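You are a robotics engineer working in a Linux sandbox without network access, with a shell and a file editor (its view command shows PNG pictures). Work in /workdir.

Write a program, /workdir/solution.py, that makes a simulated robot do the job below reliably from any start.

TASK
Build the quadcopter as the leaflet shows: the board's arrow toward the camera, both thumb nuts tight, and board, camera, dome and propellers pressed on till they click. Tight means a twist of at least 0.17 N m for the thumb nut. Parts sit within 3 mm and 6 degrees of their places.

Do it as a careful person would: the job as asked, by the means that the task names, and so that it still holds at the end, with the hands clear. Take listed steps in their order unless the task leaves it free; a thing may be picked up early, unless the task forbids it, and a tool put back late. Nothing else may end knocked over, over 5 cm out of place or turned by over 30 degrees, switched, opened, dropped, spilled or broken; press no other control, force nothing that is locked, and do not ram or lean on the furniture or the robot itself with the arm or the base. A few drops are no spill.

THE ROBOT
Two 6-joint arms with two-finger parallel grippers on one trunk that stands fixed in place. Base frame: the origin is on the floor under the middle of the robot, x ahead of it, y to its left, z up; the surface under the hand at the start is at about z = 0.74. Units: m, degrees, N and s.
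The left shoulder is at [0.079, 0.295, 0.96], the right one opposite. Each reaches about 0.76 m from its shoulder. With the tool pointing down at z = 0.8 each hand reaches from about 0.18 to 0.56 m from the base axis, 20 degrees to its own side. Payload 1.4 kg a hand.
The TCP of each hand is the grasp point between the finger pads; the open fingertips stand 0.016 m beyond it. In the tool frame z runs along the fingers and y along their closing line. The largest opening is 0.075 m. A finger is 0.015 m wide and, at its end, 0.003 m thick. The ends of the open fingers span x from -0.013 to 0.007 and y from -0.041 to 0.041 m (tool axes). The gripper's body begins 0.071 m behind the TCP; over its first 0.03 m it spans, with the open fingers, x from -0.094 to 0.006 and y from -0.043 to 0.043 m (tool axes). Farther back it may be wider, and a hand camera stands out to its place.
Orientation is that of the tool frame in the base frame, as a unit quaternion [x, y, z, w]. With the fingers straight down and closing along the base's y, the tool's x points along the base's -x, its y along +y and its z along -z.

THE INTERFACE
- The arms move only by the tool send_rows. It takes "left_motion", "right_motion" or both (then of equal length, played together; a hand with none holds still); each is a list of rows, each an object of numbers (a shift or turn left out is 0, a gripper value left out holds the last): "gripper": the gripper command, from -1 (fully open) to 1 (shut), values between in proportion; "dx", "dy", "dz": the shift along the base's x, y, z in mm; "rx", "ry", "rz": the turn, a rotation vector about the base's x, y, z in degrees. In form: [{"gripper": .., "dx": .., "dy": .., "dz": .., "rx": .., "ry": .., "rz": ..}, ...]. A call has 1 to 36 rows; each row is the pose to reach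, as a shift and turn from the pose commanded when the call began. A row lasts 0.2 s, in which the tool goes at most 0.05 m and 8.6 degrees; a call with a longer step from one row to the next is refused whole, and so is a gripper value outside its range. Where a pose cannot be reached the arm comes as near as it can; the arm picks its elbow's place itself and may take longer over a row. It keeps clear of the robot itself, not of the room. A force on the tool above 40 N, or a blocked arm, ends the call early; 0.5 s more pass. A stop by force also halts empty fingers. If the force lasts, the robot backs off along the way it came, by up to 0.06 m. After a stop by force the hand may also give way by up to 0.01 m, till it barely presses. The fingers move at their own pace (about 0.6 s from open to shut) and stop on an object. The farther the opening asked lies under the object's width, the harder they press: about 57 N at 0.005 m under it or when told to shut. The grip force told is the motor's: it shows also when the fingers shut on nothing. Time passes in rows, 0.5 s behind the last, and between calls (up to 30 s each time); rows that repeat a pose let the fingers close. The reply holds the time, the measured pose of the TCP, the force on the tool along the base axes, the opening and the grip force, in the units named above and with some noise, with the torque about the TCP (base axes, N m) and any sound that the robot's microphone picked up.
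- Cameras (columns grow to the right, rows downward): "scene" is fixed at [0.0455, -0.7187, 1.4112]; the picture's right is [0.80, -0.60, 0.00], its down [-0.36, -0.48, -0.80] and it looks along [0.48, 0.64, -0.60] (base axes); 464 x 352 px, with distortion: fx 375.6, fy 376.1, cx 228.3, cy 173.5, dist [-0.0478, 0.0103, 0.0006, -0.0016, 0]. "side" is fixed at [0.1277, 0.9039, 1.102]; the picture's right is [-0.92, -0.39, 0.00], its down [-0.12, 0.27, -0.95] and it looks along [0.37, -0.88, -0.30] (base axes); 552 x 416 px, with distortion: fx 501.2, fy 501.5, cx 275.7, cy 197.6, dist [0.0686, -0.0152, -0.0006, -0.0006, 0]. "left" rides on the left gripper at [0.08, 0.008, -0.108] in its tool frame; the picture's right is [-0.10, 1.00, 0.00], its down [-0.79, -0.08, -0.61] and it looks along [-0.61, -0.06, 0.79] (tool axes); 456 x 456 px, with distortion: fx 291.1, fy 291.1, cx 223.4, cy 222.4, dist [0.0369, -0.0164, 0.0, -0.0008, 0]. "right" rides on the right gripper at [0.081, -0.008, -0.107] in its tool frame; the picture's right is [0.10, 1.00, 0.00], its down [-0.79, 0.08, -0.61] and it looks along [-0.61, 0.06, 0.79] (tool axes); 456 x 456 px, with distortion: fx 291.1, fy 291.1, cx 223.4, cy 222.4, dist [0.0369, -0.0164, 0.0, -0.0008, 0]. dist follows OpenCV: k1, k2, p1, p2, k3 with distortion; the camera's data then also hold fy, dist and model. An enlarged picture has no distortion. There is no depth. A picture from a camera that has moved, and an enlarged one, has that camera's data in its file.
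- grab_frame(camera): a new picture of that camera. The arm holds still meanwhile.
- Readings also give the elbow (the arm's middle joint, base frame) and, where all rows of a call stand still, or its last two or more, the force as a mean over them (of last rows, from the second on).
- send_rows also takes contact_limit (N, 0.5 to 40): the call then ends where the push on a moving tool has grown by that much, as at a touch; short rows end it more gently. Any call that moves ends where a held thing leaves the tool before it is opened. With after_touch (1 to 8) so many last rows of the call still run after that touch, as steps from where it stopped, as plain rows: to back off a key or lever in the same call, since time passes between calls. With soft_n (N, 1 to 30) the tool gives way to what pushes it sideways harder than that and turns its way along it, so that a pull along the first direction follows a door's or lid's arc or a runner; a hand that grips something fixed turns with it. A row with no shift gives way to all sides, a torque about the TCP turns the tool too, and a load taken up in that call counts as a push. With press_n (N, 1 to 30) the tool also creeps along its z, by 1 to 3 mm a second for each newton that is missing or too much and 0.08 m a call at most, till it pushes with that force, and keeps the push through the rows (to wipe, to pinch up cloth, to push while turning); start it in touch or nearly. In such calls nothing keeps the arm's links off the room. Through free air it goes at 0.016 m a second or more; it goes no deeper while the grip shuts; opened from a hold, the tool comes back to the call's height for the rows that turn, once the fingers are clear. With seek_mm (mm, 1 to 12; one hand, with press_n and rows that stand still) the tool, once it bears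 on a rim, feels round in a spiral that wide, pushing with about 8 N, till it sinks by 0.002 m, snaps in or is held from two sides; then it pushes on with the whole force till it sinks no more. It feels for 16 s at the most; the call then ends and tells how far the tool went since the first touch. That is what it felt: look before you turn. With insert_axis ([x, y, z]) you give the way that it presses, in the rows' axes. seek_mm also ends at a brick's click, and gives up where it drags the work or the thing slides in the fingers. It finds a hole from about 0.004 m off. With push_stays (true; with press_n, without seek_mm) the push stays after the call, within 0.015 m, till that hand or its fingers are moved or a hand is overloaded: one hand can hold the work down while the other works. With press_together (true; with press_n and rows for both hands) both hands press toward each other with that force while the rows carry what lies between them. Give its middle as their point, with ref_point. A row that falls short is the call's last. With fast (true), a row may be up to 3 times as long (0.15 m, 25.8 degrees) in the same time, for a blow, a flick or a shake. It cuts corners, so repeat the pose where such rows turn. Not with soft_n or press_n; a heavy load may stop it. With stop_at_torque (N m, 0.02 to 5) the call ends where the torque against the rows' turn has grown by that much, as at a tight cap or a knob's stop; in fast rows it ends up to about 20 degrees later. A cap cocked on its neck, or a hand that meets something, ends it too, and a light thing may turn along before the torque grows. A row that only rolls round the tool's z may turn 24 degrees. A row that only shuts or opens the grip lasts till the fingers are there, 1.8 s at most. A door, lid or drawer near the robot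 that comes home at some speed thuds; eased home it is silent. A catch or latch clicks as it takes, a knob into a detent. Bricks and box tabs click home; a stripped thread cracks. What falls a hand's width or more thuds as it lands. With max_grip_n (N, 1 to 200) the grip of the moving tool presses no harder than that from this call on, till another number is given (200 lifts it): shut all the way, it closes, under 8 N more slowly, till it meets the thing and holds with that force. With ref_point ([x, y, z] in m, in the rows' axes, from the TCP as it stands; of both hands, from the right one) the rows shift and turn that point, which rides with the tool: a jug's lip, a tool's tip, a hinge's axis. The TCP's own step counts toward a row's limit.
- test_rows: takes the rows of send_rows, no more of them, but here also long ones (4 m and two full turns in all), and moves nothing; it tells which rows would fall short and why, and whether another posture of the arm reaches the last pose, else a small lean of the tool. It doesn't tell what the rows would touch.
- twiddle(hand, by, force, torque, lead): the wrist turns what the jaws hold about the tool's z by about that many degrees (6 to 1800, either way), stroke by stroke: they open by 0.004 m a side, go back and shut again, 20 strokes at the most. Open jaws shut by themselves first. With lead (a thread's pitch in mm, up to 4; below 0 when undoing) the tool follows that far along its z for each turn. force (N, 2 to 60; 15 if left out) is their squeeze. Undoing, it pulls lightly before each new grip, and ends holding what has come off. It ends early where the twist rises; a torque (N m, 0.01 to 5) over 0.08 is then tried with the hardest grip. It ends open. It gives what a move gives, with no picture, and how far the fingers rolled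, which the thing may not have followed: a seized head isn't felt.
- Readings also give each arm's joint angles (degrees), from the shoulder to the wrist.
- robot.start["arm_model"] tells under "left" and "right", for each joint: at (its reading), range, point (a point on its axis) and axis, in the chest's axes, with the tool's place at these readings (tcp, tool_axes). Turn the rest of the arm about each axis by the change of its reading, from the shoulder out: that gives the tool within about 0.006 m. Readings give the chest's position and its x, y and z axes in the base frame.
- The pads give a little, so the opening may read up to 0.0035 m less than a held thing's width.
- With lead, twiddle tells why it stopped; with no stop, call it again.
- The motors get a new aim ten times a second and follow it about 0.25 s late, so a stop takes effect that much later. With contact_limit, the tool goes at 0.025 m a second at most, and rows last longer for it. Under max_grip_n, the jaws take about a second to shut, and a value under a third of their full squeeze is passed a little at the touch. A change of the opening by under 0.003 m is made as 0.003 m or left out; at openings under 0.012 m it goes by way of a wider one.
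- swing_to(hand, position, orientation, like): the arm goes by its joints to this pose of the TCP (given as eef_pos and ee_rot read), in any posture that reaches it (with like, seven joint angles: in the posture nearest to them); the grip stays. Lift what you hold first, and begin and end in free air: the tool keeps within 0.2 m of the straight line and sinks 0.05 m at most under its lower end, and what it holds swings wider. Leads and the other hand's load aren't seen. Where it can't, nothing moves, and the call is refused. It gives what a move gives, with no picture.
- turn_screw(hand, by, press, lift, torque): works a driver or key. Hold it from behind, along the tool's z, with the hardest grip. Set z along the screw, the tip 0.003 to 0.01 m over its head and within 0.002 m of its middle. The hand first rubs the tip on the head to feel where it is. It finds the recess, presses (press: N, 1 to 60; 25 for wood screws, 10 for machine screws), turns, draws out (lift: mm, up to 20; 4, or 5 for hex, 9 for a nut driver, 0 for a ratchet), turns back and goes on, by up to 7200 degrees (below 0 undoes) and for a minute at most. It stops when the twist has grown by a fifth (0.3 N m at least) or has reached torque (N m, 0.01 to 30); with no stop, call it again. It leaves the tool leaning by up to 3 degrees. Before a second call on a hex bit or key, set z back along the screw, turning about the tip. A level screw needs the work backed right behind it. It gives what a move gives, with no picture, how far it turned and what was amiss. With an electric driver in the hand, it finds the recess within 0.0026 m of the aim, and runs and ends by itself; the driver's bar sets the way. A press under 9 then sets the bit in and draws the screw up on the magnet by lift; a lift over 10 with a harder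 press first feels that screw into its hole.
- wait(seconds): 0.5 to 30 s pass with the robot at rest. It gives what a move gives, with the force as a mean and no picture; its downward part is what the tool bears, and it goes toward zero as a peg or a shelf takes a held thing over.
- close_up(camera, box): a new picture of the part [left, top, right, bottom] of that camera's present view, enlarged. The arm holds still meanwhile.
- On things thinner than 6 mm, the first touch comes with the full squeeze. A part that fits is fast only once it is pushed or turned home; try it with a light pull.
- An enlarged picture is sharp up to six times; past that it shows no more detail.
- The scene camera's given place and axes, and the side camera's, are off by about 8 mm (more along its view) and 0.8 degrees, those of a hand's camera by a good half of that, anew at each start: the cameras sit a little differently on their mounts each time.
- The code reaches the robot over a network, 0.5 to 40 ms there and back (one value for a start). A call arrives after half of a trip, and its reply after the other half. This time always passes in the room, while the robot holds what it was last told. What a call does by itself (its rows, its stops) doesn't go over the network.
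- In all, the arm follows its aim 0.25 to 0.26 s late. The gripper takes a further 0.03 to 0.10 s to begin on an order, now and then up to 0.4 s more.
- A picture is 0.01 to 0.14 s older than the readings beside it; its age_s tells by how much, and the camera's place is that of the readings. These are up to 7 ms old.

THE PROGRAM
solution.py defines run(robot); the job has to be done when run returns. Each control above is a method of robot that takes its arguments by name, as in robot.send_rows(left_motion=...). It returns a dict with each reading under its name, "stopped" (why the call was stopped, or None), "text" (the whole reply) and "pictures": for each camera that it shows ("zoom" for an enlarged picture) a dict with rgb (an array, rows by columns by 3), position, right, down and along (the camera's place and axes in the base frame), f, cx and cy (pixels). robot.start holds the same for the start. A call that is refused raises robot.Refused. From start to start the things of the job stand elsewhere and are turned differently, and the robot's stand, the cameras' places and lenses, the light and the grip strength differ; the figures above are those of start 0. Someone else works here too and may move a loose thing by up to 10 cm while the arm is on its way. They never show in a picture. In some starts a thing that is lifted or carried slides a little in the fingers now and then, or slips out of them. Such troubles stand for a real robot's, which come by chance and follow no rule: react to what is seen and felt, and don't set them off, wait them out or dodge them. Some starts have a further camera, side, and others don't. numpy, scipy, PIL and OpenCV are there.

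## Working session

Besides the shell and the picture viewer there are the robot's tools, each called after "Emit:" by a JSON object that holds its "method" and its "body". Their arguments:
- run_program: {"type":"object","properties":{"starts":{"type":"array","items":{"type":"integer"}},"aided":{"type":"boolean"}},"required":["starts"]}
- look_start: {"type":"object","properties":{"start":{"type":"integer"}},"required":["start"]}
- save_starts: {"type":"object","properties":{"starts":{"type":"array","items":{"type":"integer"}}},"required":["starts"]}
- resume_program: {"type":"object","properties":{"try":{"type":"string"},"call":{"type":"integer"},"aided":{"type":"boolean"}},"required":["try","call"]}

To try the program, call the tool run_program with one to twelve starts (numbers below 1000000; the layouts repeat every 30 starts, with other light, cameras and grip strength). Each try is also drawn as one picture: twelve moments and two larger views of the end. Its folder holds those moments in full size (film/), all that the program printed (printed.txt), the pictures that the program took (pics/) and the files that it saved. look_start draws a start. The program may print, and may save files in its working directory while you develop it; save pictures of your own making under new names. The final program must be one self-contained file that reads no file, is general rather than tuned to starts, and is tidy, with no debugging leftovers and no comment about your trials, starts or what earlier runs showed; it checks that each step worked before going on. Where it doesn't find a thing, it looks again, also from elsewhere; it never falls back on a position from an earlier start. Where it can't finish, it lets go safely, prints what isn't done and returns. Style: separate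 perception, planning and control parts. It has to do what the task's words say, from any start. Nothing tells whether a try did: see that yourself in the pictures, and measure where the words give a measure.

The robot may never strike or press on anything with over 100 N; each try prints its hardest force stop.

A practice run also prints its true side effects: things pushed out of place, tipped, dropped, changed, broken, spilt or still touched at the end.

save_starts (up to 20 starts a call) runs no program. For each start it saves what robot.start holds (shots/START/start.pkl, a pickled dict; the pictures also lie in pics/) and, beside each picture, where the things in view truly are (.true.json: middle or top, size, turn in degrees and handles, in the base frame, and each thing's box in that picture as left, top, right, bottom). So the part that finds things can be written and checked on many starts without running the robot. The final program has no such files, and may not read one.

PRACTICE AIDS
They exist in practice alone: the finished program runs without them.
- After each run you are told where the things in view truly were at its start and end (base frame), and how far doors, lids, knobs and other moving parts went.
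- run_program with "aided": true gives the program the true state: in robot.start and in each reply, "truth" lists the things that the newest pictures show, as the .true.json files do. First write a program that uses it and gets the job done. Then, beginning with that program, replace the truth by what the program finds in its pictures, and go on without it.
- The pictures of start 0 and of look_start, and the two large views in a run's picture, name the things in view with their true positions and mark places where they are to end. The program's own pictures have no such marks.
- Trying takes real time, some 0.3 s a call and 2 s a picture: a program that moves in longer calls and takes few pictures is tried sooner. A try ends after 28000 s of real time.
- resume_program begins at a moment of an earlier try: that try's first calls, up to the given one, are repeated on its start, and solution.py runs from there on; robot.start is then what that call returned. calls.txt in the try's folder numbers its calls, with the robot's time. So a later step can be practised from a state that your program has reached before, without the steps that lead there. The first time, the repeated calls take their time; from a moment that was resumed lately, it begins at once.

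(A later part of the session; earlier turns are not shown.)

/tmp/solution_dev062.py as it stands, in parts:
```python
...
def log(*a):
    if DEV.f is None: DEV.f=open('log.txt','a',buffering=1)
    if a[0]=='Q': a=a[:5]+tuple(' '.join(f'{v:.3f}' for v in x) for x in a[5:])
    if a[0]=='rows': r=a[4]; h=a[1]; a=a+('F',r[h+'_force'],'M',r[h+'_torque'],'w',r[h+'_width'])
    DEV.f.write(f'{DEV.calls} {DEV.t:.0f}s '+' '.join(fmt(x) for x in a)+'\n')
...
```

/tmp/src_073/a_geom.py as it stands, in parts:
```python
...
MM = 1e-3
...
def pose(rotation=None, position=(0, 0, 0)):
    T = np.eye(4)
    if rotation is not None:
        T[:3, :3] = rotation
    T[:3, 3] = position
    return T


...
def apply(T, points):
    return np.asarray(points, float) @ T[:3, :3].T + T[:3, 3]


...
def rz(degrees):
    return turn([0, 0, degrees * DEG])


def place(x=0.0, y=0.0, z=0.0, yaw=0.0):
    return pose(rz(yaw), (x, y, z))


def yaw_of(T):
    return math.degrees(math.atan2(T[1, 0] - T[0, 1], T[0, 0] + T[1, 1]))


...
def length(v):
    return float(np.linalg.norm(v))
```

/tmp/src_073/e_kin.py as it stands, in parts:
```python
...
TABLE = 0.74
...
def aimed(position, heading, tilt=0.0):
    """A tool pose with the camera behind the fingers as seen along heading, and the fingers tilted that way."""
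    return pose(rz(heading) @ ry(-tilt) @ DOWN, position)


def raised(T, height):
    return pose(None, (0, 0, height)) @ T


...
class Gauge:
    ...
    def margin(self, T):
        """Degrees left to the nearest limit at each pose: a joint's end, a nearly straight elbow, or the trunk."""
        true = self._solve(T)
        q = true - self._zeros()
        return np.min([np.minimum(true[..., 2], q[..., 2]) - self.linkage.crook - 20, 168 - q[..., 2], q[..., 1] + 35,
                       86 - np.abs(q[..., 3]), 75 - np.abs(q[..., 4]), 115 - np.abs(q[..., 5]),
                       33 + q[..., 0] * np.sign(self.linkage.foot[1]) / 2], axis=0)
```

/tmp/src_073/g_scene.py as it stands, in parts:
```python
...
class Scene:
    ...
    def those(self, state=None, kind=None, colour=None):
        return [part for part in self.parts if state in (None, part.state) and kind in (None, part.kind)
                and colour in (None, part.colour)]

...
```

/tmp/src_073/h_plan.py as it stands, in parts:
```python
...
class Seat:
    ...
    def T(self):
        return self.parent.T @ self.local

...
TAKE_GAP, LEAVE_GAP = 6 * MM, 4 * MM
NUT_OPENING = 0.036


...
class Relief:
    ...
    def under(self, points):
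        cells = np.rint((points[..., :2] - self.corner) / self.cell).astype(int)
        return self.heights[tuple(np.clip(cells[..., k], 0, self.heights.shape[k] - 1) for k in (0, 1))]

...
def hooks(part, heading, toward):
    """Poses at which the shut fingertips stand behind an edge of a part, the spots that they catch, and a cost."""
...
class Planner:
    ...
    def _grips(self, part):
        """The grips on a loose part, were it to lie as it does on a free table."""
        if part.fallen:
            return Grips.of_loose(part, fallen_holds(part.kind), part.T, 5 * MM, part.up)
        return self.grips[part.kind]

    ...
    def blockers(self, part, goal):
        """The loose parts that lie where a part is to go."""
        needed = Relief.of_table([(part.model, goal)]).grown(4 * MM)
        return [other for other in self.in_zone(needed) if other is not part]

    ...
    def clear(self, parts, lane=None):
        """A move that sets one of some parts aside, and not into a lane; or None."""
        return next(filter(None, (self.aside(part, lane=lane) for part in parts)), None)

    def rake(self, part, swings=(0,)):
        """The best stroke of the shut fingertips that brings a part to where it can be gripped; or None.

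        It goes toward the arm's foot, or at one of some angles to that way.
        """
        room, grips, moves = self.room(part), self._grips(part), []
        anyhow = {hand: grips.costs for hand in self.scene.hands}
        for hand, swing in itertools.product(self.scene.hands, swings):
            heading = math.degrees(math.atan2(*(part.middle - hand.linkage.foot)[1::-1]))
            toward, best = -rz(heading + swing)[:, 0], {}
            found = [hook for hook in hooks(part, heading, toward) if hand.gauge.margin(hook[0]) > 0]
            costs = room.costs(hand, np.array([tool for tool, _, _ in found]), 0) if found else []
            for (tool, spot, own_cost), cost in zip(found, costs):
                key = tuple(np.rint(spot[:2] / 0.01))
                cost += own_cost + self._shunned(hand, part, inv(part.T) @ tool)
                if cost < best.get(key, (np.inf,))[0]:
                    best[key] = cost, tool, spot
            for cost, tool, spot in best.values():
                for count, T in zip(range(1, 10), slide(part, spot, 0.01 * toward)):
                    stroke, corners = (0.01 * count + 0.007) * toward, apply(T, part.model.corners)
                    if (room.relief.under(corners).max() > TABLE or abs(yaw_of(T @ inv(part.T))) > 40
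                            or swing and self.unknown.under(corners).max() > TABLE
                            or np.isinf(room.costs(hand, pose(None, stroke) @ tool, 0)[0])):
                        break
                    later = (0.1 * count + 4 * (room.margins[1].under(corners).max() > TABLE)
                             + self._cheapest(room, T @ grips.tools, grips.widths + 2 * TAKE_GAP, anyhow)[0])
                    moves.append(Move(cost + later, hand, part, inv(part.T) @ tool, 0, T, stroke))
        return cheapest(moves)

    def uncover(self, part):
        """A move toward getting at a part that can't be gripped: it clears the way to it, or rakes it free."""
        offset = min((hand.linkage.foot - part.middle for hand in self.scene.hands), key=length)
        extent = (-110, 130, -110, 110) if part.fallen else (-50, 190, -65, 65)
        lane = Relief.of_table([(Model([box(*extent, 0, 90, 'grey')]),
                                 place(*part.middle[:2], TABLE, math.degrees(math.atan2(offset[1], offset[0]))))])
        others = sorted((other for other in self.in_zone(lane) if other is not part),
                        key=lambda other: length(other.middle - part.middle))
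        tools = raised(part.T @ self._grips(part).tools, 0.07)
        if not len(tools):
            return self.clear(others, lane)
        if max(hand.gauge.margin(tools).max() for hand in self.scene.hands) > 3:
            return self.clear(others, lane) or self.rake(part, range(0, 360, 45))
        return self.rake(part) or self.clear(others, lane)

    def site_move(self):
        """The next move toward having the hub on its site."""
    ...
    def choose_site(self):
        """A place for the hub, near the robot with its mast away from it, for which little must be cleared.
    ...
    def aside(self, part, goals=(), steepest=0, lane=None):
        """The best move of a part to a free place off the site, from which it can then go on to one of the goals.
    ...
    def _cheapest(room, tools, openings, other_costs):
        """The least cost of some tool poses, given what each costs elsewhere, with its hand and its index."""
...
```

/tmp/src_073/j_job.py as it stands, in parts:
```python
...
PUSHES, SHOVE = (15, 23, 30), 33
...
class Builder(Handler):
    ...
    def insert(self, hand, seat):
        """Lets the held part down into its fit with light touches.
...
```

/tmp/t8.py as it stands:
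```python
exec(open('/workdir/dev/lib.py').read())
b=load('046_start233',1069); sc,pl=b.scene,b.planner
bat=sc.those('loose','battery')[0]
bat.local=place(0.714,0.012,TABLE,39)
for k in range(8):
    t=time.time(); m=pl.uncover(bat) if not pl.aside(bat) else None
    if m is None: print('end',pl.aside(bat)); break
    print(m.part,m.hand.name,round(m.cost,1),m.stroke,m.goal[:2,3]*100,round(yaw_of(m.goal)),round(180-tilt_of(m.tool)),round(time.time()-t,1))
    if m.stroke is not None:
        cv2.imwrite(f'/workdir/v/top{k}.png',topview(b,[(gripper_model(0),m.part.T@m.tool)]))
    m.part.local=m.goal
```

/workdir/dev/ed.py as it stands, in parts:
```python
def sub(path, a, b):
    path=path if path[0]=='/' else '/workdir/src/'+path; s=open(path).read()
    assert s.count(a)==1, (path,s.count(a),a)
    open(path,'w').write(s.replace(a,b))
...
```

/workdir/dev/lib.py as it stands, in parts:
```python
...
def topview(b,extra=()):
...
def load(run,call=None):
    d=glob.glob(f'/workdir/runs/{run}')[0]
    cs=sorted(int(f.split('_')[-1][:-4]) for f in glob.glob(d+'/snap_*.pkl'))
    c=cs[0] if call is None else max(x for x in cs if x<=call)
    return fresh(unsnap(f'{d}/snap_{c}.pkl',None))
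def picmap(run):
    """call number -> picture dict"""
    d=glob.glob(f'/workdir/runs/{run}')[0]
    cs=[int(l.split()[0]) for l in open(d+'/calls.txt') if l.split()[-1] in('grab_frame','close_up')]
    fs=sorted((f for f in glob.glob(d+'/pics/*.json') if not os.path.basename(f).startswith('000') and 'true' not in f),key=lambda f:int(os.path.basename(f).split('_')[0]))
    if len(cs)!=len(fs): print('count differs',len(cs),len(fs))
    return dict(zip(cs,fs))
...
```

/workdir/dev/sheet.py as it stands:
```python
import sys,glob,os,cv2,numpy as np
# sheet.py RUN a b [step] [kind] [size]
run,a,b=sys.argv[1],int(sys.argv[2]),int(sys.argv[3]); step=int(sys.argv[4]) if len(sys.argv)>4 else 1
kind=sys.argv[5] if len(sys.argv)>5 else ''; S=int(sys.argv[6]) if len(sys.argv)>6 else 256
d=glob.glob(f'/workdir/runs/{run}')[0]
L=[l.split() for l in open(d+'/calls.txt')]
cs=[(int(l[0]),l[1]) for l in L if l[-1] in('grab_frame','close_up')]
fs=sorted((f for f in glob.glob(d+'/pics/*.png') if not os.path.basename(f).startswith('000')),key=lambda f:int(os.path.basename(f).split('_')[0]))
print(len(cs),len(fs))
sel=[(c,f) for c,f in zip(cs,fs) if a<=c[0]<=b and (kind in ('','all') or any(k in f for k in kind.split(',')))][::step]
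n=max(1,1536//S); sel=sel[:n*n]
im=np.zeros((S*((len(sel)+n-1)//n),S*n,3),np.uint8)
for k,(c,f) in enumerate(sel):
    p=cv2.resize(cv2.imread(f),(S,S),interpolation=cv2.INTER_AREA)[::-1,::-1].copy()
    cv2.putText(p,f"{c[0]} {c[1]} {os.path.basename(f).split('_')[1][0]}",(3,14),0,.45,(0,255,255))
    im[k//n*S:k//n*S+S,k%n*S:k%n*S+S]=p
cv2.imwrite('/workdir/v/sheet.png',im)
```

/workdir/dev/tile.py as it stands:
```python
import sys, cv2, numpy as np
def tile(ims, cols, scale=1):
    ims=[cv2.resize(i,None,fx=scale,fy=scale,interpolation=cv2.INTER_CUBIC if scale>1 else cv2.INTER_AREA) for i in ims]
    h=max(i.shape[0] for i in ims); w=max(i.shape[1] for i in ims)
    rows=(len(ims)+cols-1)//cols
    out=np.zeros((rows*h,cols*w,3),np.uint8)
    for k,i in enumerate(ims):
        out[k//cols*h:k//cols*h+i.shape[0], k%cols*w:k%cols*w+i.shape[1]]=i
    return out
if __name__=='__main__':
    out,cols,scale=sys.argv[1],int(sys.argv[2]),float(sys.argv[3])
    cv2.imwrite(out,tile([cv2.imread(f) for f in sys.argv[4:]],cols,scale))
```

```bash
cd /workdir && python3 - <<'E'
import sys; sys.path.insert(0,'dev')
from ed import *
sub('h_plan.py','''    def rake(self, part, swings=(0,)):
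        """The best stroke of the shut fingertips that brings a part to where it can be gripped; or None.

        It goes toward the arm's foot, or at one of some angles to that way.
        """
        room, grips, moves = self.room(part), self._grips(part), []
        anyhow = {hand: grips.costs for hand in self.scene.hands}
''','''    def remoteness(self, T):
        return min(length(T[:2, 3] - hand.linkage.foot[:2]) for hand in self.scene.hands)

    def rake(self, part, swings=(0,), nearer=False):
        """The best stroke of the shut fingertips that brings a part to where it can be gripped; or None.

        It goes toward the arm's foot, or at one of some angles to that way. With nearer, any real gain will do.
        """
        room, grips, moves = self.room(part), self._grips(part), []
        anyhow = {hand: grips.costs for hand in self.scene.hands}
        unsure = np.mean(self.unknown.under(apply(part.T, part.model.corners)) > TABLE)
''')
sub('h_plan.py','''                            or swing and self.unknown.under(corners).max() > TABLE
''','''                            or swing and np.mean(self.unknown.under(corners) > TABLE) > unsure
''')
sub('h_plan.py','''                    later = (0.1 * count + 4 * (room.margins[1].under(corners).max() > TABLE)
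                             + self._cheapest(room, T @ grips.tools, grips.widths + 2 * TAKE_GAP, anyhow)[0])
''','''                    later = self._cheapest(room, T @ grips.tools, grips.widths + 2 * TAKE_GAP, anyhow)[0]
                    gain = self.remoteness(part.T) - self.remoteness(T)
                    if nearer and gain > 6 * MM:
                        later = min(later, 30 - 200 * gain)
                    later += 0.1 * count + 4 * (room.margins[1].under(corners).max() > TABLE)
''')
sub('h_plan.py','''        return self.rake(part) or self.clear(others, lane)

    def site_move''','''        return self.rake(part) or self.clear(others, lane) or self.rake(part, (0, 30, -30, 60, -60, 80, -80), True)

    def site_move''')
E
python3 /tmp/t8.py; grep -n "def map_table" -A32 src/g_scene.py
```

```text
yellow guard left 8.8 None [37. 16.] 30 32 4.3
teal battery left 19.1 [-0.08 -0.06 -0.  ] [64.72 -4.48] 59 58 31.6
end <__main__.Move object at 0x7f351d392a80>
430:    def map_table(self):
431-        """Finds the cells of the map with plain table top or a part in them, and with nothing else above."""
432-        votes, own = np.zeros((3, *GRID.shape[:2])), np.zeros(GRID.shape[:2], np.uint8)
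433-        for hand, angles, plain in self.glimpses:
434-            camera = hand.gauge.truly(angles)[0] @ hand.mount
435-            bodies = [(part.model, inv(camera) @ part.T) for part in self.those('loose')]
436-            bodies = [(gripper_model(WIDE), inv(hand.mount))] + [(model, T) for model, T in bodies if T[2, 3] > 0.1]
437-            vote = np.where(plain, 1, -1) * ~silhouette(hand.view, bodies, 9)
438-            votes += [from_above(hand.view, camera, [vote], height) for height in (0, 0.02, 0.04)]
439-        for part in self.those('loose'):
440-            cells = np.rint((apply(part.T, part.model.corners) - GRID[0, 0])[:, 1::-1] / CELL).astype(np.int32)
441-            cv2.fillConvexPoly(own, cv2.convexHull(cells), 1)
442-        bare = (votes[0] > 0.3) & np.all(votes > -0.3, axis=0) | cv2.dilate(own, disc(5)) & (votes[0] > -0.3) | own
443-        _, labels, stats, _ = cv2.connectedComponentsWithStats(1 - cv2.morphologyEx(bare, cv2.MORPH_CLOSE, disc(2)))
444-        bare = ((labels == 0) | (stats[labels, cv2.CC_STAT_AREA] < 60)).astype(np.uint8)
445-        _, labels, stats, _ = cv2.connectedComponentsWithStats(cv2.morphologyEx(bare, cv2.MORPH_OPEN, disc(6)))
446-        self.bare = labels == 1 + np.argmax(stats[1:, cv2.CC_STAT_AREA])
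```

```bash
cd /workdir && python3 - <<'E'
import glob,os,re
seen={}
for d in sorted(glob.glob('runs/*_start*')):
    n=len(glob.glob(d+'/snap_*.pkl'))
    if n>=15: seen[int(d.split('start')[1])%30]=os.path.basename(d)
print(len(seen),sorted(seen.items()))
E
cat > /tmp/t9.py <<'E'
exec(open('/workdir/dev/lib.py').read())
seen={}
for d in sorted(glob.glob('/workdir/runs/*_start*')):
    if len(glob.glob(d+'/snap_*.pkl'))>=15 and int(os.path.basename(d)[:3])>=46: seen[int(d.split('start')[1])%30]=os.path.basename(d)
for k,run in sorted(seen.items()):
    try: b=load(run)
    except Exception as e: print(k,run,e); continue
    print(k,run,[(p.kind,round(b.planner.remoteness(p.T),2)) for p in b.scene.those('loose') if b.planner.remoteness(p.T)>.57])
E
python3 /tmp/t9.py
```

```text
28 [(0, '069_start240'), (1, '069_start241'), (2, '069_start242'), (3, '069_start243'), (4, '069_start244'), (5, '069_start245'), (6, '069_start246'), (7, '053_start247'), (8, '069_start248'), (9, '069_start249'), (10, '069_start250'), (11, '069_start251'), (12, '069_start252'), (14, '046_start164'), (15, '046_start165'), (16, '053_start256'), (18, '046_start168'), (19, '053_start229'), (20, '053_start230'), (21, '064_start261'), (22, '064_start232'), (23, '064_start263'), (24, '064_start264'), (25, '064_start235'), (26, '053_start236'), (27, '064_start237'), (28, '064_start238'), (29, '053_start239')]
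0 069_start240 [('arm', 0.57), ('guard', 0.62), ('nut', 0.64)]
1 069_start241 [('battery', 0.58), ('dome', 0.62)]
2 069_start242 [('battery', 0.62), ('guard', 0.67), ('dome', 0.65)]
3 069_start243 [('guard', 0.6), ('nut', 0.57)]
4 069_start244 [('guard', 0.62), ('guard', 0.59), ('camera', 0.6)]
5 069_start245 [('nut', 0.61)]
6 069_start246 [('guard', 0.61), ('guard', 0.58), ('guard', 0.7), ('board', 0.62)]
7 053_start247 [('battery', 0.63), ('prop', 0.71), ('dome', 0.69)]
8 069_start248 [('guard', 0.59), ('guard', 0.58), ('nut', 0.59)]
9 069_start249 [('guard', 0.61), ('guard', 0.66), ('nut', 0.61), ('dome', 0.61)]
10 069_start250 [('battery', 0.61)]
11 069_start251 [('nut', 0.58), ('nut', 0.61), ('dome', 0.59)]
12 069_start252 [('guard', 0.6), ('nut', 0.63), ('dome', 0.6)]
14 046_start164 [('camera', 0.58)]
15 046_start165 [('guard', 0.72), ('dome', 0.62)]
16 053_start256 [('guard', 0.58), ('guard', 0.62), ('board', 0.63), ('nut', 0.62), ('dome', 0.6)]
18 046_start168 [('guard', 0.59), ('guard', 0.58), ('prop', 0.64), ('camera', 0.6), ('nut', 0.64)]
19 053_start229 [('guard', 0.58), ('guard', 0.58), ('dome', 0.59)]
20 053_start230 [('battery', 0.58), ('guard', 0.64), ('dome', 0.6)]
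21 064_start261 [('board', 0.57), ('nut', 0.58)]
22 064_start232 [('arm', 0.62), ('guard', 0.59), ('guard', 0.58)]
23 064_start263 [('battery', 0.66), ('guard', 0.6), ('guard', 0.63), ('guard', 0.61), ('guard', 0.66)]
24 064_start264 [('guard', 0.68), ('dome', 0.59)]
25 064_start235 [('arm', 0.65), ('guard', 0.58), ('guard', 0.59), ('dome', 0.57)]
26 053_start236 [('guard', 0.74), ('dome', 0.59)]
27 064_start237 [('battery', 0.57), ('guard', 0.6), ('prop', 0.63)]
28 064_start238 [('dome', 0.63)]
29 053_start239 [('guard', 0.64)]
```

```bash
cd /workdir && cat > dev/far.py <<'E'
exec(open('/workdir/dev/lib.py').read())
seen={}
for d in sorted(glob.glob('/workdir/runs/*_start*')):
    if len(glob.glob(d+'/snap_*.pkl'))>=15 and int(os.path.basename(d)[:3])>=46 and not os.path.basename(d).startswith('064_start26'): seen[int(d.split('start')[1])%30]=os.path.basename(d)
half=int(sys.argv[1]); only=[int(x) for x in sys.argv[2:]]
for k,run in sorted(seen.items()):
    if (k not in only) if only else k%2!=half: continue
    n=[i for i,p in enumerate(load(run).scene.parts) if p.state=='loose' and min(length(p.T[:2,3]-(0.06,s*.3)) for s in(1,-1))>.615]
    for i in n:
        b=load(run); pl=b.planner; p=b.scene.parts[i]; rng=np.random.default_rng(100*k+i)
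        if pl.site is None: pl.choose_site()
        old=p.T
        for _ in range(500):
            a=rng.uniform(0,7); T=pose(None,rng.uniform(.04,.1)*np.array([np.cos(a),np.sin(a),0]))@old
            c=apply(T,p.model.corners)
            if .68<pl.remoteness(T)<.74 and not pl.blockers(p,T) and np.mean(pl.unknown.under(c)>TABLE)<.7: break
        else: continue
        p.local=T; out=[]; t=time.time(); r0=pl.remoteness(T); ok=False
        for step in range(8):
            if pl.aside(p): ok=True; break
            m=pl.uncover(p)
            if m is None: break
            out.append(f'{"rake" if m.stroke is not None else "clear"} {m.part.kind} {m.cost:.0f}'); m.part.local=m.goal
        print(k,i,p.kind,(T[:2,3]*100).round(),round(yaw_of(T)),f'{r0:.3f}','OK' if ok else 'FAIL',out,round(time.time()-t),flush=True)
E
export OMP_NUM_THREADS=1 OPENBLAS_NUM_THREADS=1; (timeout 560 python3 dev/far.py 0 > /tmp/far0.txt 2>&1 & timeout 560 python3 dev/far.py 1 > /tmp/far1.txt 2>&1; wait); cat /tmp/far0.txt /tmp/far1.txt
```

```text
0 8 guard [ 74. -34.] -70 0.680 OK [] 0
2 2 battery [69. -0.] 2 0.701 OK ['clear dome 6', 'rake battery 26'] 9
2 10 guard [ 76. -33.] -156 0.696 OK ['rake guard 9'] 5
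2 19 dome [69.  1.] -1 0.691 OK ['rake dome 20'] 4
4 8 guard [ 74. -20.] -97 0.682 OK ['rake guard 10'] 4
6 10 guard [ 77. -51.] 148 0.738 OK ['rake guard 16'] 5
16 9 guard [ 74. -21.] 96 0.684 OK ['rake guard 13'] 4
18 13 prop [78. 32.] 71 0.723 OK ['rake prop 22'] 5
20 10 guard [ 76. -40.] 23 0.705 OK ['rake guard 21'] 32
24 9 guard [ 80. -27.] 151 0.736 OK ['rake guard 20'] 5
26 9 guard [ 77. -37.] -177 0.715 OK ['rake guard 10'] 5
28 19 dome [73. 15.] 0 0.690 OK ['clear guard 5', 'clear guard 4', 'rake dome 39', 'rake dome 11'] 40
7 2 battery [75. 11.] 9 0.715 FAIL ['clear guard 5'] 36
7 12 prop [ 75. -42.] 80 0.698 OK ['rake prop 20'] 5
7 19 dome [79. 18.] 1 0.737 FAIL ['clear guard 5'] 34
9 9 guard [ 77. -31.] 166 0.706 OK ['rake guard 11'] 6
15 9 guard [ 79. -29.] -158 0.731 OK ['rake guard 20'] 5
23 2 battery [72. -8.] 39 0.692 OK ['rake battery 43', 'rake battery 20'] 62
23 8 guard [ 77. -33.] -171 0.712 OK ['rake guard 13'] 5
23 10 guard [ 74. -48.] -157 0.703 OK ['rake guard 13'] 4
25 5 arm [68.  1.] -73 0.680 OK ['rake arm 18'] 5
27 13 prop [74. 25.] 84 0.686 OK ['rake prop 13'] 5
29 7 guard [77. 43.] -91 0.720 OK ['rake guard 11'] 5
```

```bash
cd /workdir && cat > /tmp/t10.py <<'E'
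exec(open('/workdir/dev/lib.py').read())
b=load('053_start247'); sc,pl=b.scene,b.planner; pl.choose_site()
p=sc.parts[2]; p.local=place(.75,.11,TABLE,9)
m=pl.uncover(p); m.part.local=m.goal
cv2.imwrite('/workdir/v/top.png',topview(b))
h=b.hands[0]; heading=math.degrees(math.atan2(*(p.middle-h.linkage.foot)[1::-1]))
print(h.gauge.error[:6]/U)
for roll in (0,90):
    out=[]
    for tilt in (46,52,58,64,70):
        f=lambda d,z:h.gauge.margin(raised(aimed(np.r_[h.linkage.foot[:2]+d*rz(heading)[:2,0],TABLE+.015],heading,tilt)@place(yaw=roll)@place(z=-.016),z))>0
        out.append((tilt,round(float(max(d for d in np.arange(.5,.85,.002) if f(d,0) and f(d,.07))),3)))
    print(roll,out)
for sw in (0,30,-30,60,-60,80,-80):
    toward=-rz(heading+sw)[:,0]; H=list(hooks(p,heading,toward)); print(sw,len(H),sum(h.gauge.margin(x[0])>0 for x in H),max([h.gauge.margin(x[0]) for x in H]))
E
python3 /tmp/t10.py
```

```text
[-7.24  4.19 -0.93  0.08 -0.73  0.47]
0 [(46, 0.668), (52, 0.69), (58, 0.712), (64, 0.728), (70, 0.74)]
90 [(46, 0.7), (52, 0.718), (58, 0.73), (64, 0.74), (70, 0.744)]
0 3806 0 -20.101466717669112
30 4163 0 -3.250212983188934
-30 1583 0 -20.101466717669112
60 2046 1 1.1362643392693812
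-60 1374 1 2.53883459493413
80 1029 87 25.210857662279583
-80 1393 8 9.54391605210742
```

View /workdir/v/top.png

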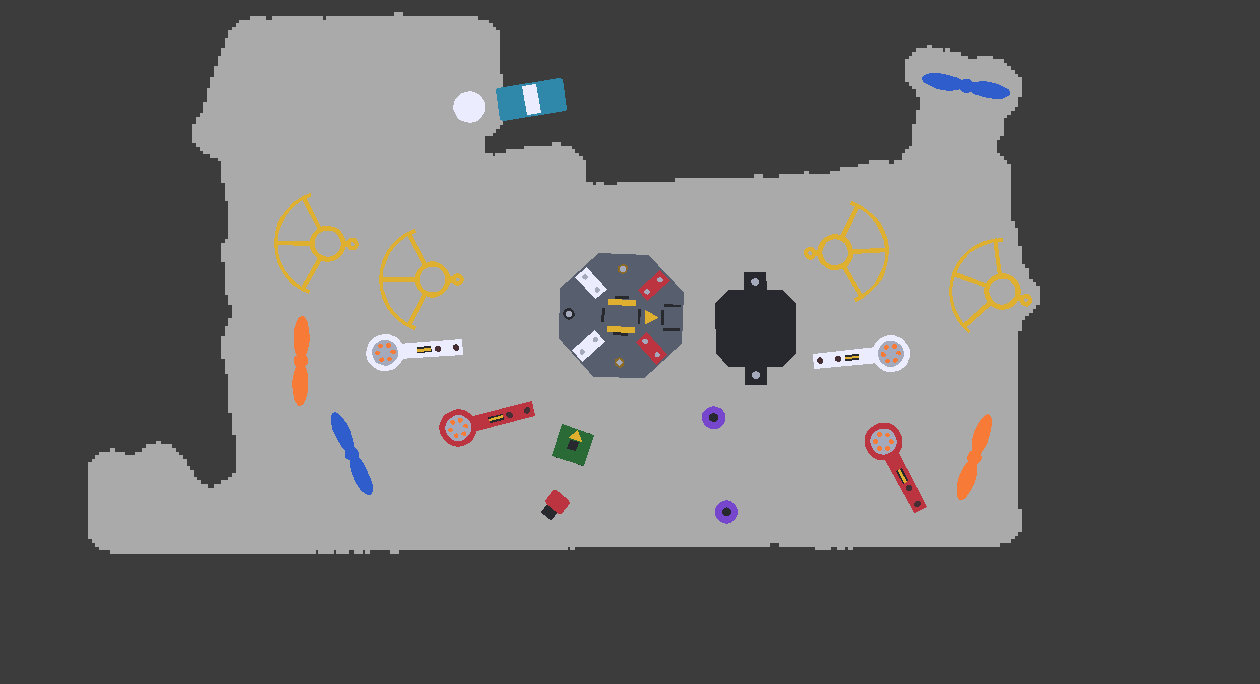

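```bash
cd /workdir && cat runs/074_start253/printed.txt; cat runs/073_start286/printed.txt; cat runs/074_start255/printed.txt; head -3 runs/074_start253/calls.txt; awk '{t=$2; if (t-p>5.5) print $1,$2,$4,t-p; p=t}' runs/074_start253/calls.txt | head -40
```

```text
Setback: the red arm does not lie as planned.
Setback: the green board does not click.
Setback: the green board does not click.
Setback: the green board is not where it was.
Setback: the left hand was stopped.
1 0.8 s swing_to
2 3.4 s send_rows
3 4.1 s swing_to
```

```bash
cd /workdir && awk 'NR>1{if ($2-p>3.0) printf "%s:%s:%.1f ", $1,$2,$2-p} {p=$2}' runs/074_start253/calls.txt | cut -c1-1500; echo; python3 dev/sheet.py 074_start253 150 420 2 all 220
```

```text
29:26.6:4.3 41:38.4:3.2 62:59.6:4.2 76:77.4:4.5 80:84.0:5.3 85:88.9:3.4 146:139.2:3.2 147:143.0:3.8 229:221.1:3.6 268:257.3:3.1 272:270.0:4.0 322:316.1:3.3 323:319.7:3.6 333:328.7:3.3 370:355.5:3.3 399:379.3:3.4 409:389.6:5.1 462:424.1:3.2 473:434.5:3.1 519:467.4:3.5 593:526.7:3.4 594:530.1:3.4 597:536.6:4.8 602:543.5:3.3 603:546.9:3.4 606:553.4:4.7 611:560.3:3.4 612:563.6:3.3 615:570.0:4.6 620:576.8:3.3 621:580.1:3.3 624:586.7:4.7 630:594.3:3.3 631:597.6:3.3 634:604.0:4.5 644:616.4:3.8 651:626.7:4.9 660:635.0:3.3 661:638.4:3.4 664:645.0:4.8 669:651.8:3.3 670:655.2:3.4 673:661.4:4.6 679:668.9:3.4 680:672.2:3.3 683:678.7:4.7 688:685.6:3.4 689:688.9:3.3 692:695.3:4.5 697:702.1:3.3 698:705.4:3.3 701:711.9:4.5 706:718.7:3.3 707:722.0:3.3 710:728.2:4.5 728:749.7:4.6 738:763.0:4.9 752:773.6:3.4 773:798.0:4.5 790:818.6:4.6 807:839.4:4.6 825:860.9:4.7 850:886.6:4.5 881:904.3:3.4 894:917.3:3.2 909:928.6:3.1 910:933.5:4.9 930:955.0:4.5 948:976.4:4.5 984:1005.2:4.1 1014:1030.3:4.9 1015:1033.5:3.2 1035:1051.4:3.7 1063:1073.2:3.3 1112:1112.9:3.3 1187:1169.0:3.1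 1218:1195.3:3.1 1250:1222.7:3.1 1258:1232.5:3.1 1282:1249.7:3.1 1300:1270.0:3.4 1353:1310.5:4.2 1365:1319.3:3.5 1376:1337.5:4.4 

514 514
```

View /workdir/v/sheet.png

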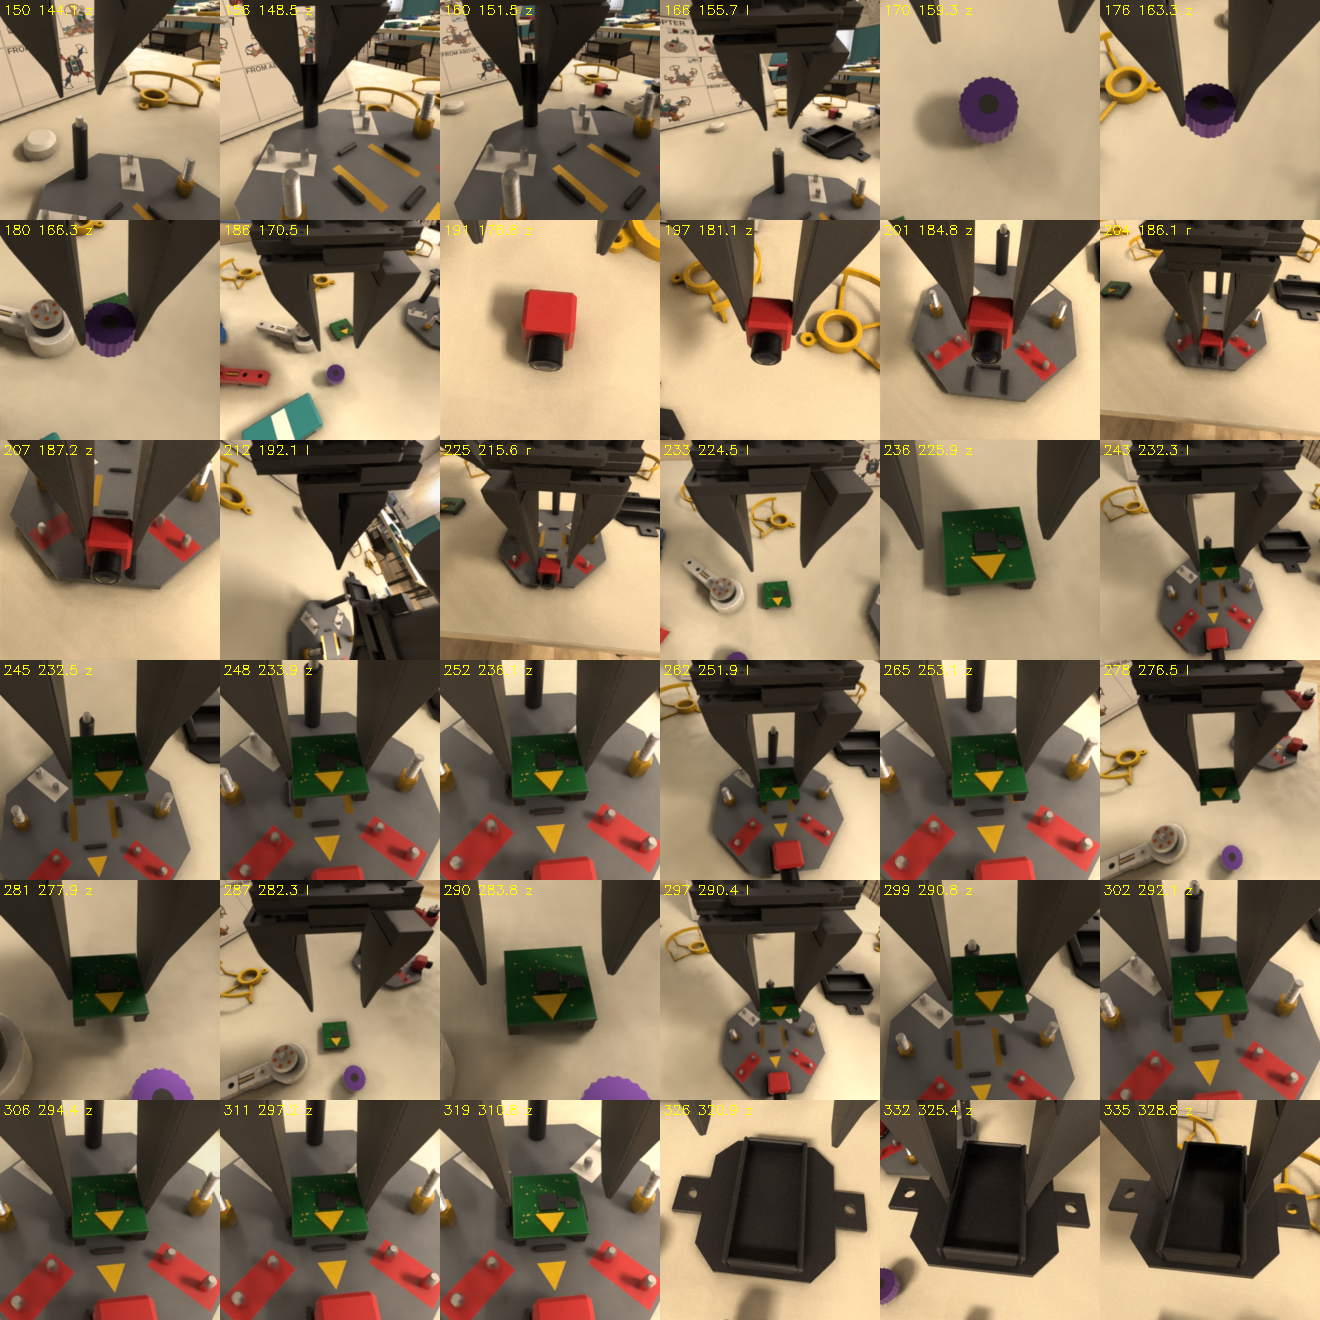

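```bash
cd /workdir && sed -n 246,322p runs/074_start253/calls.txt | tr '\n' ';' | sed 's/ s / /g'; python3 - <<'E'
exec(open('/workdir/dev/lib.py').read())
pm=picmap('074_start253'); cs=[c for c in pm if 250<=c<=253 or 264<=c<=268 or 305<=c<=320]; print(cs)
ims=[]
for c in cs:
    if 'zoom' in pm[c]:
        im=cv2.imread(pm[c][:-4]+'png')[::-1,::-1].copy(); im=cv2.resize(im,(512,512)); cv2.putText(im,str(c),(5,20),0,.7,(0,255,255),2); ims.append(im)
while len(ims)%3: ims.append(ims[0]*0)
cv2.imwrite('/workdir/v/sheet.png',np.vstack([np.hstack(ims[i:i+3]) for i in range(0,len(ims),3)]))
E
```

```text
246 233.7 send_rows;247 233.7 grab_frame;248 233.9 close_up;249 234.9 send_rows;250 234.9 close_up;251 236.1 send_rows;252 236.1 close_up;253 239.1 send_rows;254 242.1 send_rows;255 245.0 send_rows;256 247.9 send_rows;257 249.0 send_rows;258 249.8 swing_to;259 250.7 send_rows;260 250.7 close_up;261 251.9 send_rows;262 251.9 grab_frame;263 252.1 close_up;264 253.0 send_rows;265 253.1 close_up;266 254.2 send_rows;267 254.2 close_up;268 257.3 send_rows;269 260.2 send_rows;270 263.1 send_rows;271 266.0 send_rows;272 270.0 send_rows;273 271.1 send_rows;274 272.4 send_rows;275 273.1 swing_to;276 275.4 send_rows;277 276.4 wait;278 276.5 grab_frame;279 276.7 close_up;280 277.8 send_rows;281 277.9 close_up;282 279.0 send_rows;283 279.9 send_rows;284 281.1 send_rows;285 281.1 grab_frame;286 282.3 send_rows;287 282.3 grab_frame;288 282.6 close_up;289 283.8 send_rows;290 283.8 close_up;291 284.8 send_rows;292 285.7 send_rows;293 286.8 send_rows;294 286.9 close_up;295 289.4 send_rows;296 290.4 wait;297 290.4 grab_frame;298 290.7 close_up;299 290.8 close_up;300 292.0 send_rows;301 292.0 grab_frame;302 292.1 close_up;303 293.1 send_rows;304 293.1 close_up;305 294.4 send_rows;306 294.4 close_up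;307 295.2 send_rows;308 296.0 send_rows;309 296.0 close_up;310 297.2 send_rows;311 297.2 close_up;312 300.2 send_rows;313 303.1 send_rows;314 306.1 send_rows;315 309.0 send_rows;316 309.7 send_rows;317 310.6 send_rows;318 310.6 grab_frame;319 310.8 close_up;320 312.1 send_rows;321 312.8 swing_to;322 316.1 send_rows;[250, 252, 265, 267, 306, 309, 311, 318, 319]
```

View /workdir/v/sheet.png

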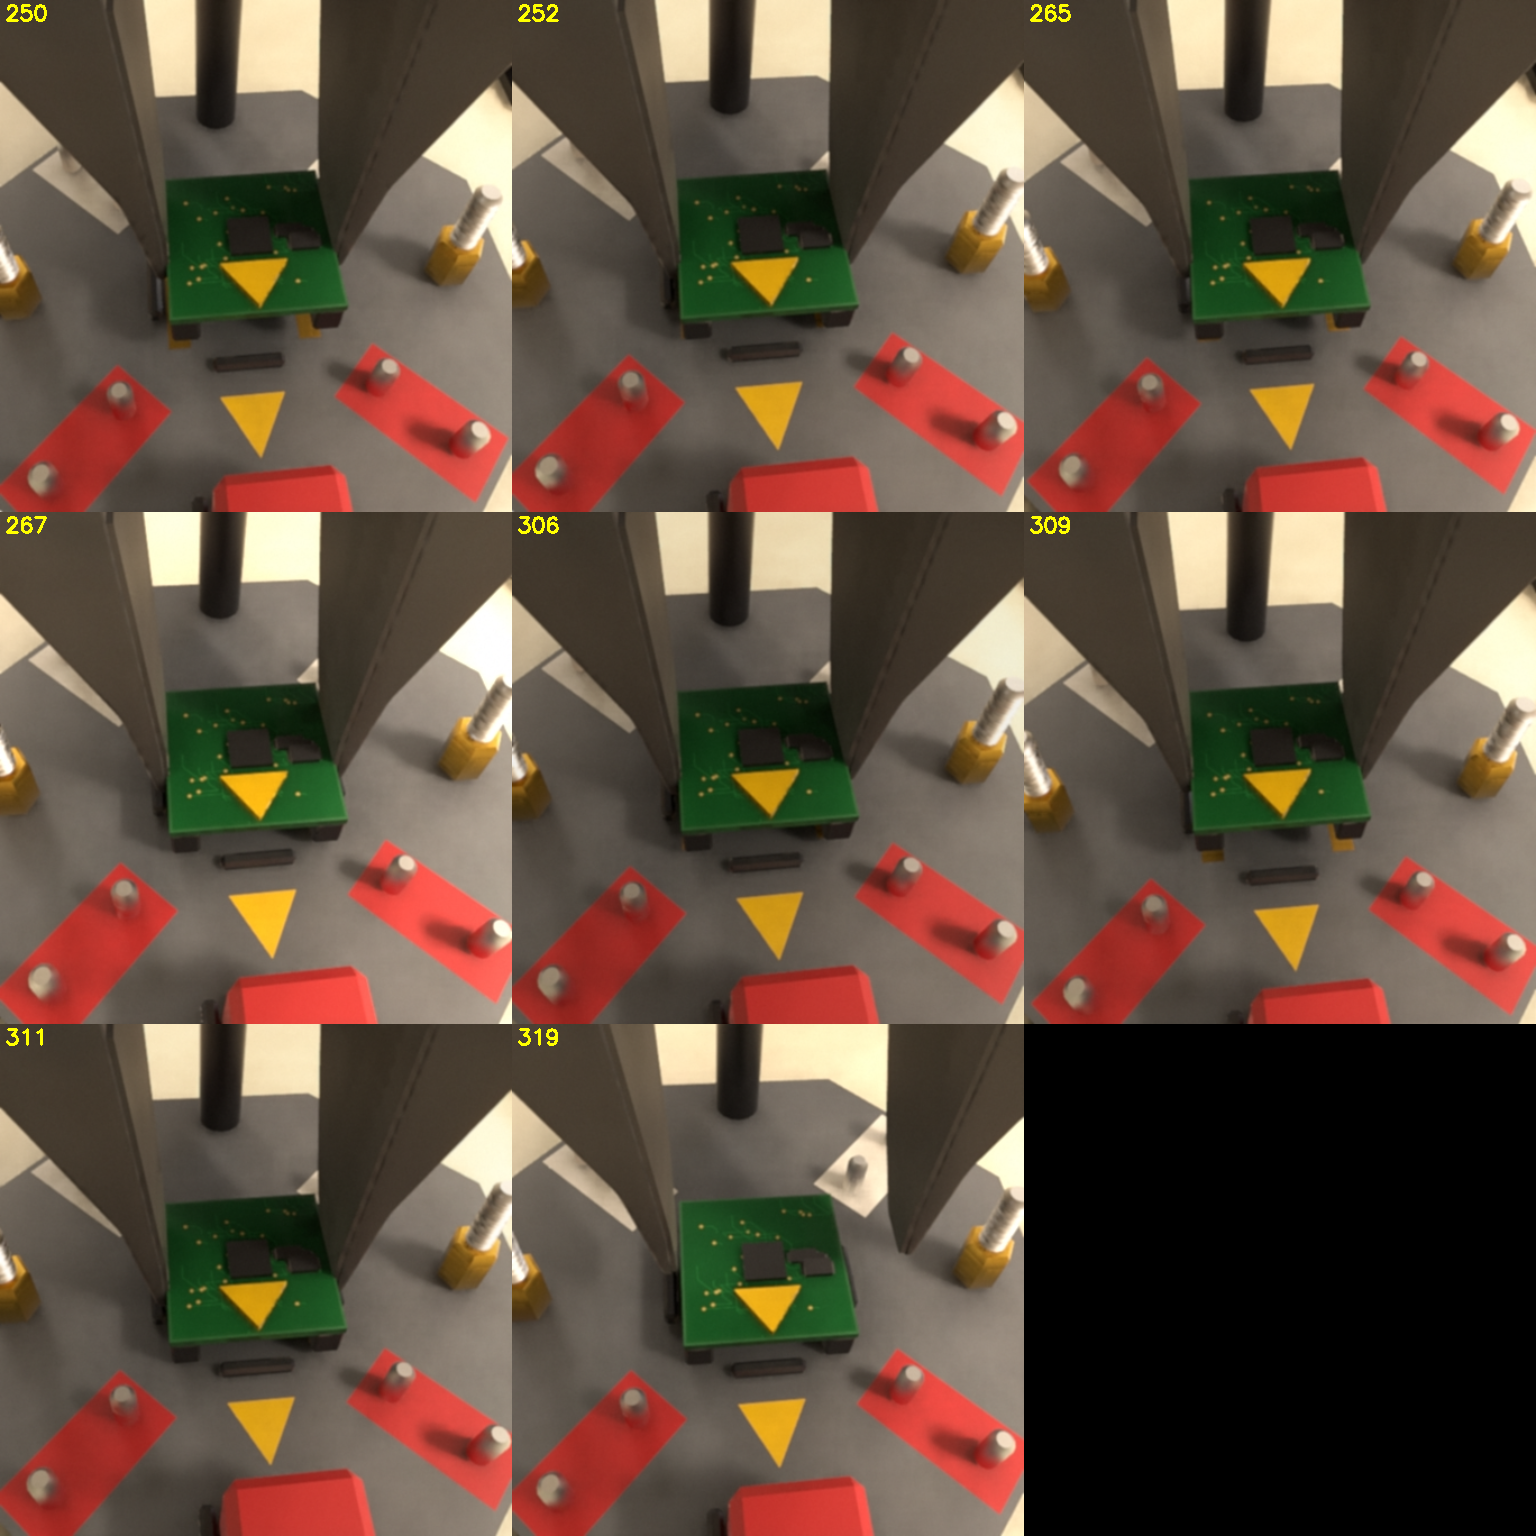

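```bash
cd /workdir && python3 - <<'E'
import glob,re
for f in sorted(glob.glob('runs/0[4-6]*_start*/log.txt')):
    if int(f[5:8])<44: continue
    L=open(f).read().split('\n'); cur=None
    for l in L:
        if ' MOVE ' in l:
            if cur and cur['p']: print(f[5:17],cur['tilt'],cur['e'],cur['p'])
            cur=dict(p=[],e=None,tilt=l.split()[8]) if 'green board' in l and l.endswith('seat') else None
        elif cur is not None:
            if 'take error' in l: cur['e']=l.split('[')[1].split()[2]
            if ' PRESS ' in l or ' SHOVE ' in l:
                w=l.split(); cur['p'].append((w[3] if w[2]=='PRESS' else 'S')+('!' if 'True' in l else ''))
E
```

```text
044_start136 0.00 0.11 ['15', '23!']
044_start137 0.00 0.56 ['15', '23', '30!']
044_start141 0.00 0.33 ['15', '23!']
044_start150 0.00 0.71 ['15', '23!']
044_start151 0.00 0.08 ['15', '23!']
044_start152 0.00 0.51 ['15', '23!']
044_start154 0.00 0.37 ['15', '23!']
044_start155 0.00 2.09 ['15', '23!']
044_start157 0.00 0.45 ['15', '23', '30!']
044_start160 0.00 0.6 ['15', '23!']
044_start173 0.00 -0.28 ['15', '23', '30!']
044_start176 8.00 -0.47 ['15', '23!']
045_start153 0.00 -0.07 ['15', '23!']
045_start158 0.00 -0.14 ['15', '23!']
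045_start159 0.00 -0.57 ['15', '23!']
045_start161 0.00 0.95 ['15', '23', '30!']
045_start162 0.00 -0.25 ['15', '23', '30!']
045_start163 0.00 -0.26 ['15', '23!']
045_start167 0.00 -0.1 ['15', '23!']
045_start172 0.00 -0.44 ['15', '23!']
045_start180 0.00 0.46 ['15', '23!']
045_start187 0.00 -0.02 ['15', '23!']
045_start203 0.00 -1.09 ['15', '23!']
046_start164 0.00 0.56 ['15', '23!']
046_start165 0.00 -0.52 ['15', '23!']
046_start166 0.00 -0.17 ['15', '23', '30!']
046_start168 0.00 0.54 ['15', '23!']
046_start169 0.00 0.01 ['15', '23', '30!']
046_start170 0.00 -0.06 ['15', '23', '30', '15', '23!']
046_start171 0.00 -1.37 ['15', '23!']
046_start174 0.00 -0.58 ['15', '23', '30!']
046_start177 0.00 -0.02 ['15', '23', '30!']
046_start186 16.00 -1. ['15', '23', '30!']
046_start233 0.00 1.32 ['15', '23!']
048_start178 0.00 -0.81 ['15', '23!']
048_start179 0.00 0.08 ['15', '23', '30!']
048_start181 0.00 -0.59 ['15', '23', '30!']
048_start182 0.00 -0.88 ['15', '23!']
048_start183 0.00 -0.1 ['15', '23!']
048_start184 0.00 -0.13 ['15', '23', '30!']
048_start185 0.00 0.44 ['15', '23!']
048_start188 0.00 -0.63 ['15', '23!']
048_start189 0.00 0.6 ['15', '23!']
048_start190 16.00 -0.88 ['15', '23!']
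048_start191 0.00 1.02 ['15', '23!']
048_start192 0.00 0.12 ['15', '23', '30', '15', '23!']
051_start202 0.00 0.03 ['15', '23', '30!']
051_start206 0.00 -0.37 ['15', '23!']
051_start207 0.00 -0.46 ['15', '23!']
051_start208 0.00 0.78 ['15', '23!']
051_start209 0.00 1.13 ['15', '23!']
051_start210 0.00 0.48 ['15', '23!']
051_start211 0.00 -0.95 ['15', '23!']
051_start212 0.00 0.08 ['15', '23', '30!']
051_start213 0.00 -0.02 ['15', '23!']
051_start214 0.00 -0.83 ['15', '23', '30!']
051_start215 0.00 -0.52 ['15', '23!']
051_start216 16.00 -1.37 ['15', '23', '30!']
053_start229 0.00 0.05 ['15', '23!']
053_start230 0.00 -0.84 ['15', '23!']
053_start231 0.00 -0.65 ['15', '23', '30!']
053_start232 0.00 1.59 ['15', '23', '30', '15', '23', '30', 'S']
053_start232 0.00 -0.64 ['15', '23', '30!']
053_start234 0.00 0.5 ['15', '23', '30!']
053_start235 0.00 0.04 ['15', '23!']
053_start236 0.00 -1.1 ['15', '23!']
053_start237 0.00 0.09 ['15', '23', '30!']
053_start238 0.00 0.46 ['15', '23!']
053_start239 0.00 0.31 ['15', '23!']
053_start247 0.00 -0.53 ['15', '23!']
053_start256 0.00 -0.69 ['15', '23', '30!']
062_start240 0.00 -0.68 ['15', '23!']
062_start241 0.00 -0.62 ['15', '23!']
062_start242 0.00 0.36 ['15', '23!']
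062_start243 0.00 -0.51 ['15', '23!']
062_start244 0.00 -0.09 ['15', '23', '30!']
062_start245 0.00 0.12 ['15', '23!']
062_start246 16.00 -1.4 ['15', '23', '30!']
062_start248 0.00 0.36 ['15', '23!']
062_start249 0.00 0.34 ['15', '23!']
062_start250 0.00 0.34 ['15', '23!']
062_start251 0.00 0.55 ['15', '23!']
062_start252 0.00 -1.62 ['15', '23!']
064_start235 0.00 -0.63 ['15', '23!']
064_start237 0.00 -0.02 ['15', '23', '30!']
064_start238 0.00 -0.35 ['15', '23!']
064_start261 8.00 0.67 ['15', '23!']
064_start263 16.00 0.37 ['15', '23', '30!']
064_start264 0.00 0.41 ['15', '23!']
065_start230 0.00 0.87 ['15!']
069_start240 0.00 0.44 ['15', '23!']
069_start241 0.00 0.33 ['15', '23!']
069_start242 0.00 0.15 ['15', '23!']
069_start243 0.00 1.04 ['15', '23!']
069_start244 0.00 -0.71 ['15', '23', '30!']
069_start245 0.00 0.42 ['15', '23!']
069_start246 16.00 1.26 ['15', '23', '30!']
069_start248 0.00 -1.38 ['15', '23', '30!']
069_start249 0.00 -0.02 ['15', '23!']
069_start250 0.00 0.14 ['15', '23!']
069_start251 0.00 0.15 ['15', '23!']
```

```bash
cd /workdir && python3 - <<'E'
import sys; sys.path.insert(0,'dev')
from ed import *
sub('h_plan.py','''    def remoteness(self, T):
        return min(length(T[:2, 3] - hand.linkage.foot[:2]) for hand in self.scene.hands)
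''','''    def overreach(self, T):
        """How far a place on the table lies beyond the easy reach of both arms."""
        return max(0.0, min(length(T[:2, 3] - hand.linkage.foot[:2]) for hand in self.scene.hands) - EASY_REACH)
''')
sub('h_plan.py','''        It goes toward the arm's foot, or at one of some angles to that way. With nearer, any real gain will do.
''','''        It goes toward the arm's foot, or at one of some angles to that way. With nearer, it is enough that a part
        which is far away comes closer.
''')
sub('h_plan.py','gain = self.remoteness(part.T) - self.remoteness(T)','gain = self.overreach(part.T) - self.overreach(T)')
sub('h_plan.py','NUT_OPENING = 0.036\n','NUT_OPENING, EASY_REACH = 0.036, 0.6\n')
E
sed -i 's/pl.remoteness(T)/(pl.overreach(T)+.6)/g' dev/far.py; python3 /tmp/t8.py && dev/full.sh 30
```

```text
yellow guard left 8.8 None [37. 16.] 30 32 4.2
teal battery left 19.1 [-0.08 -0.06 -0.  ] [64.72 -4.48] 59 58 31.2
end <__main__.Move object at 0x7f83e2792a80>
```

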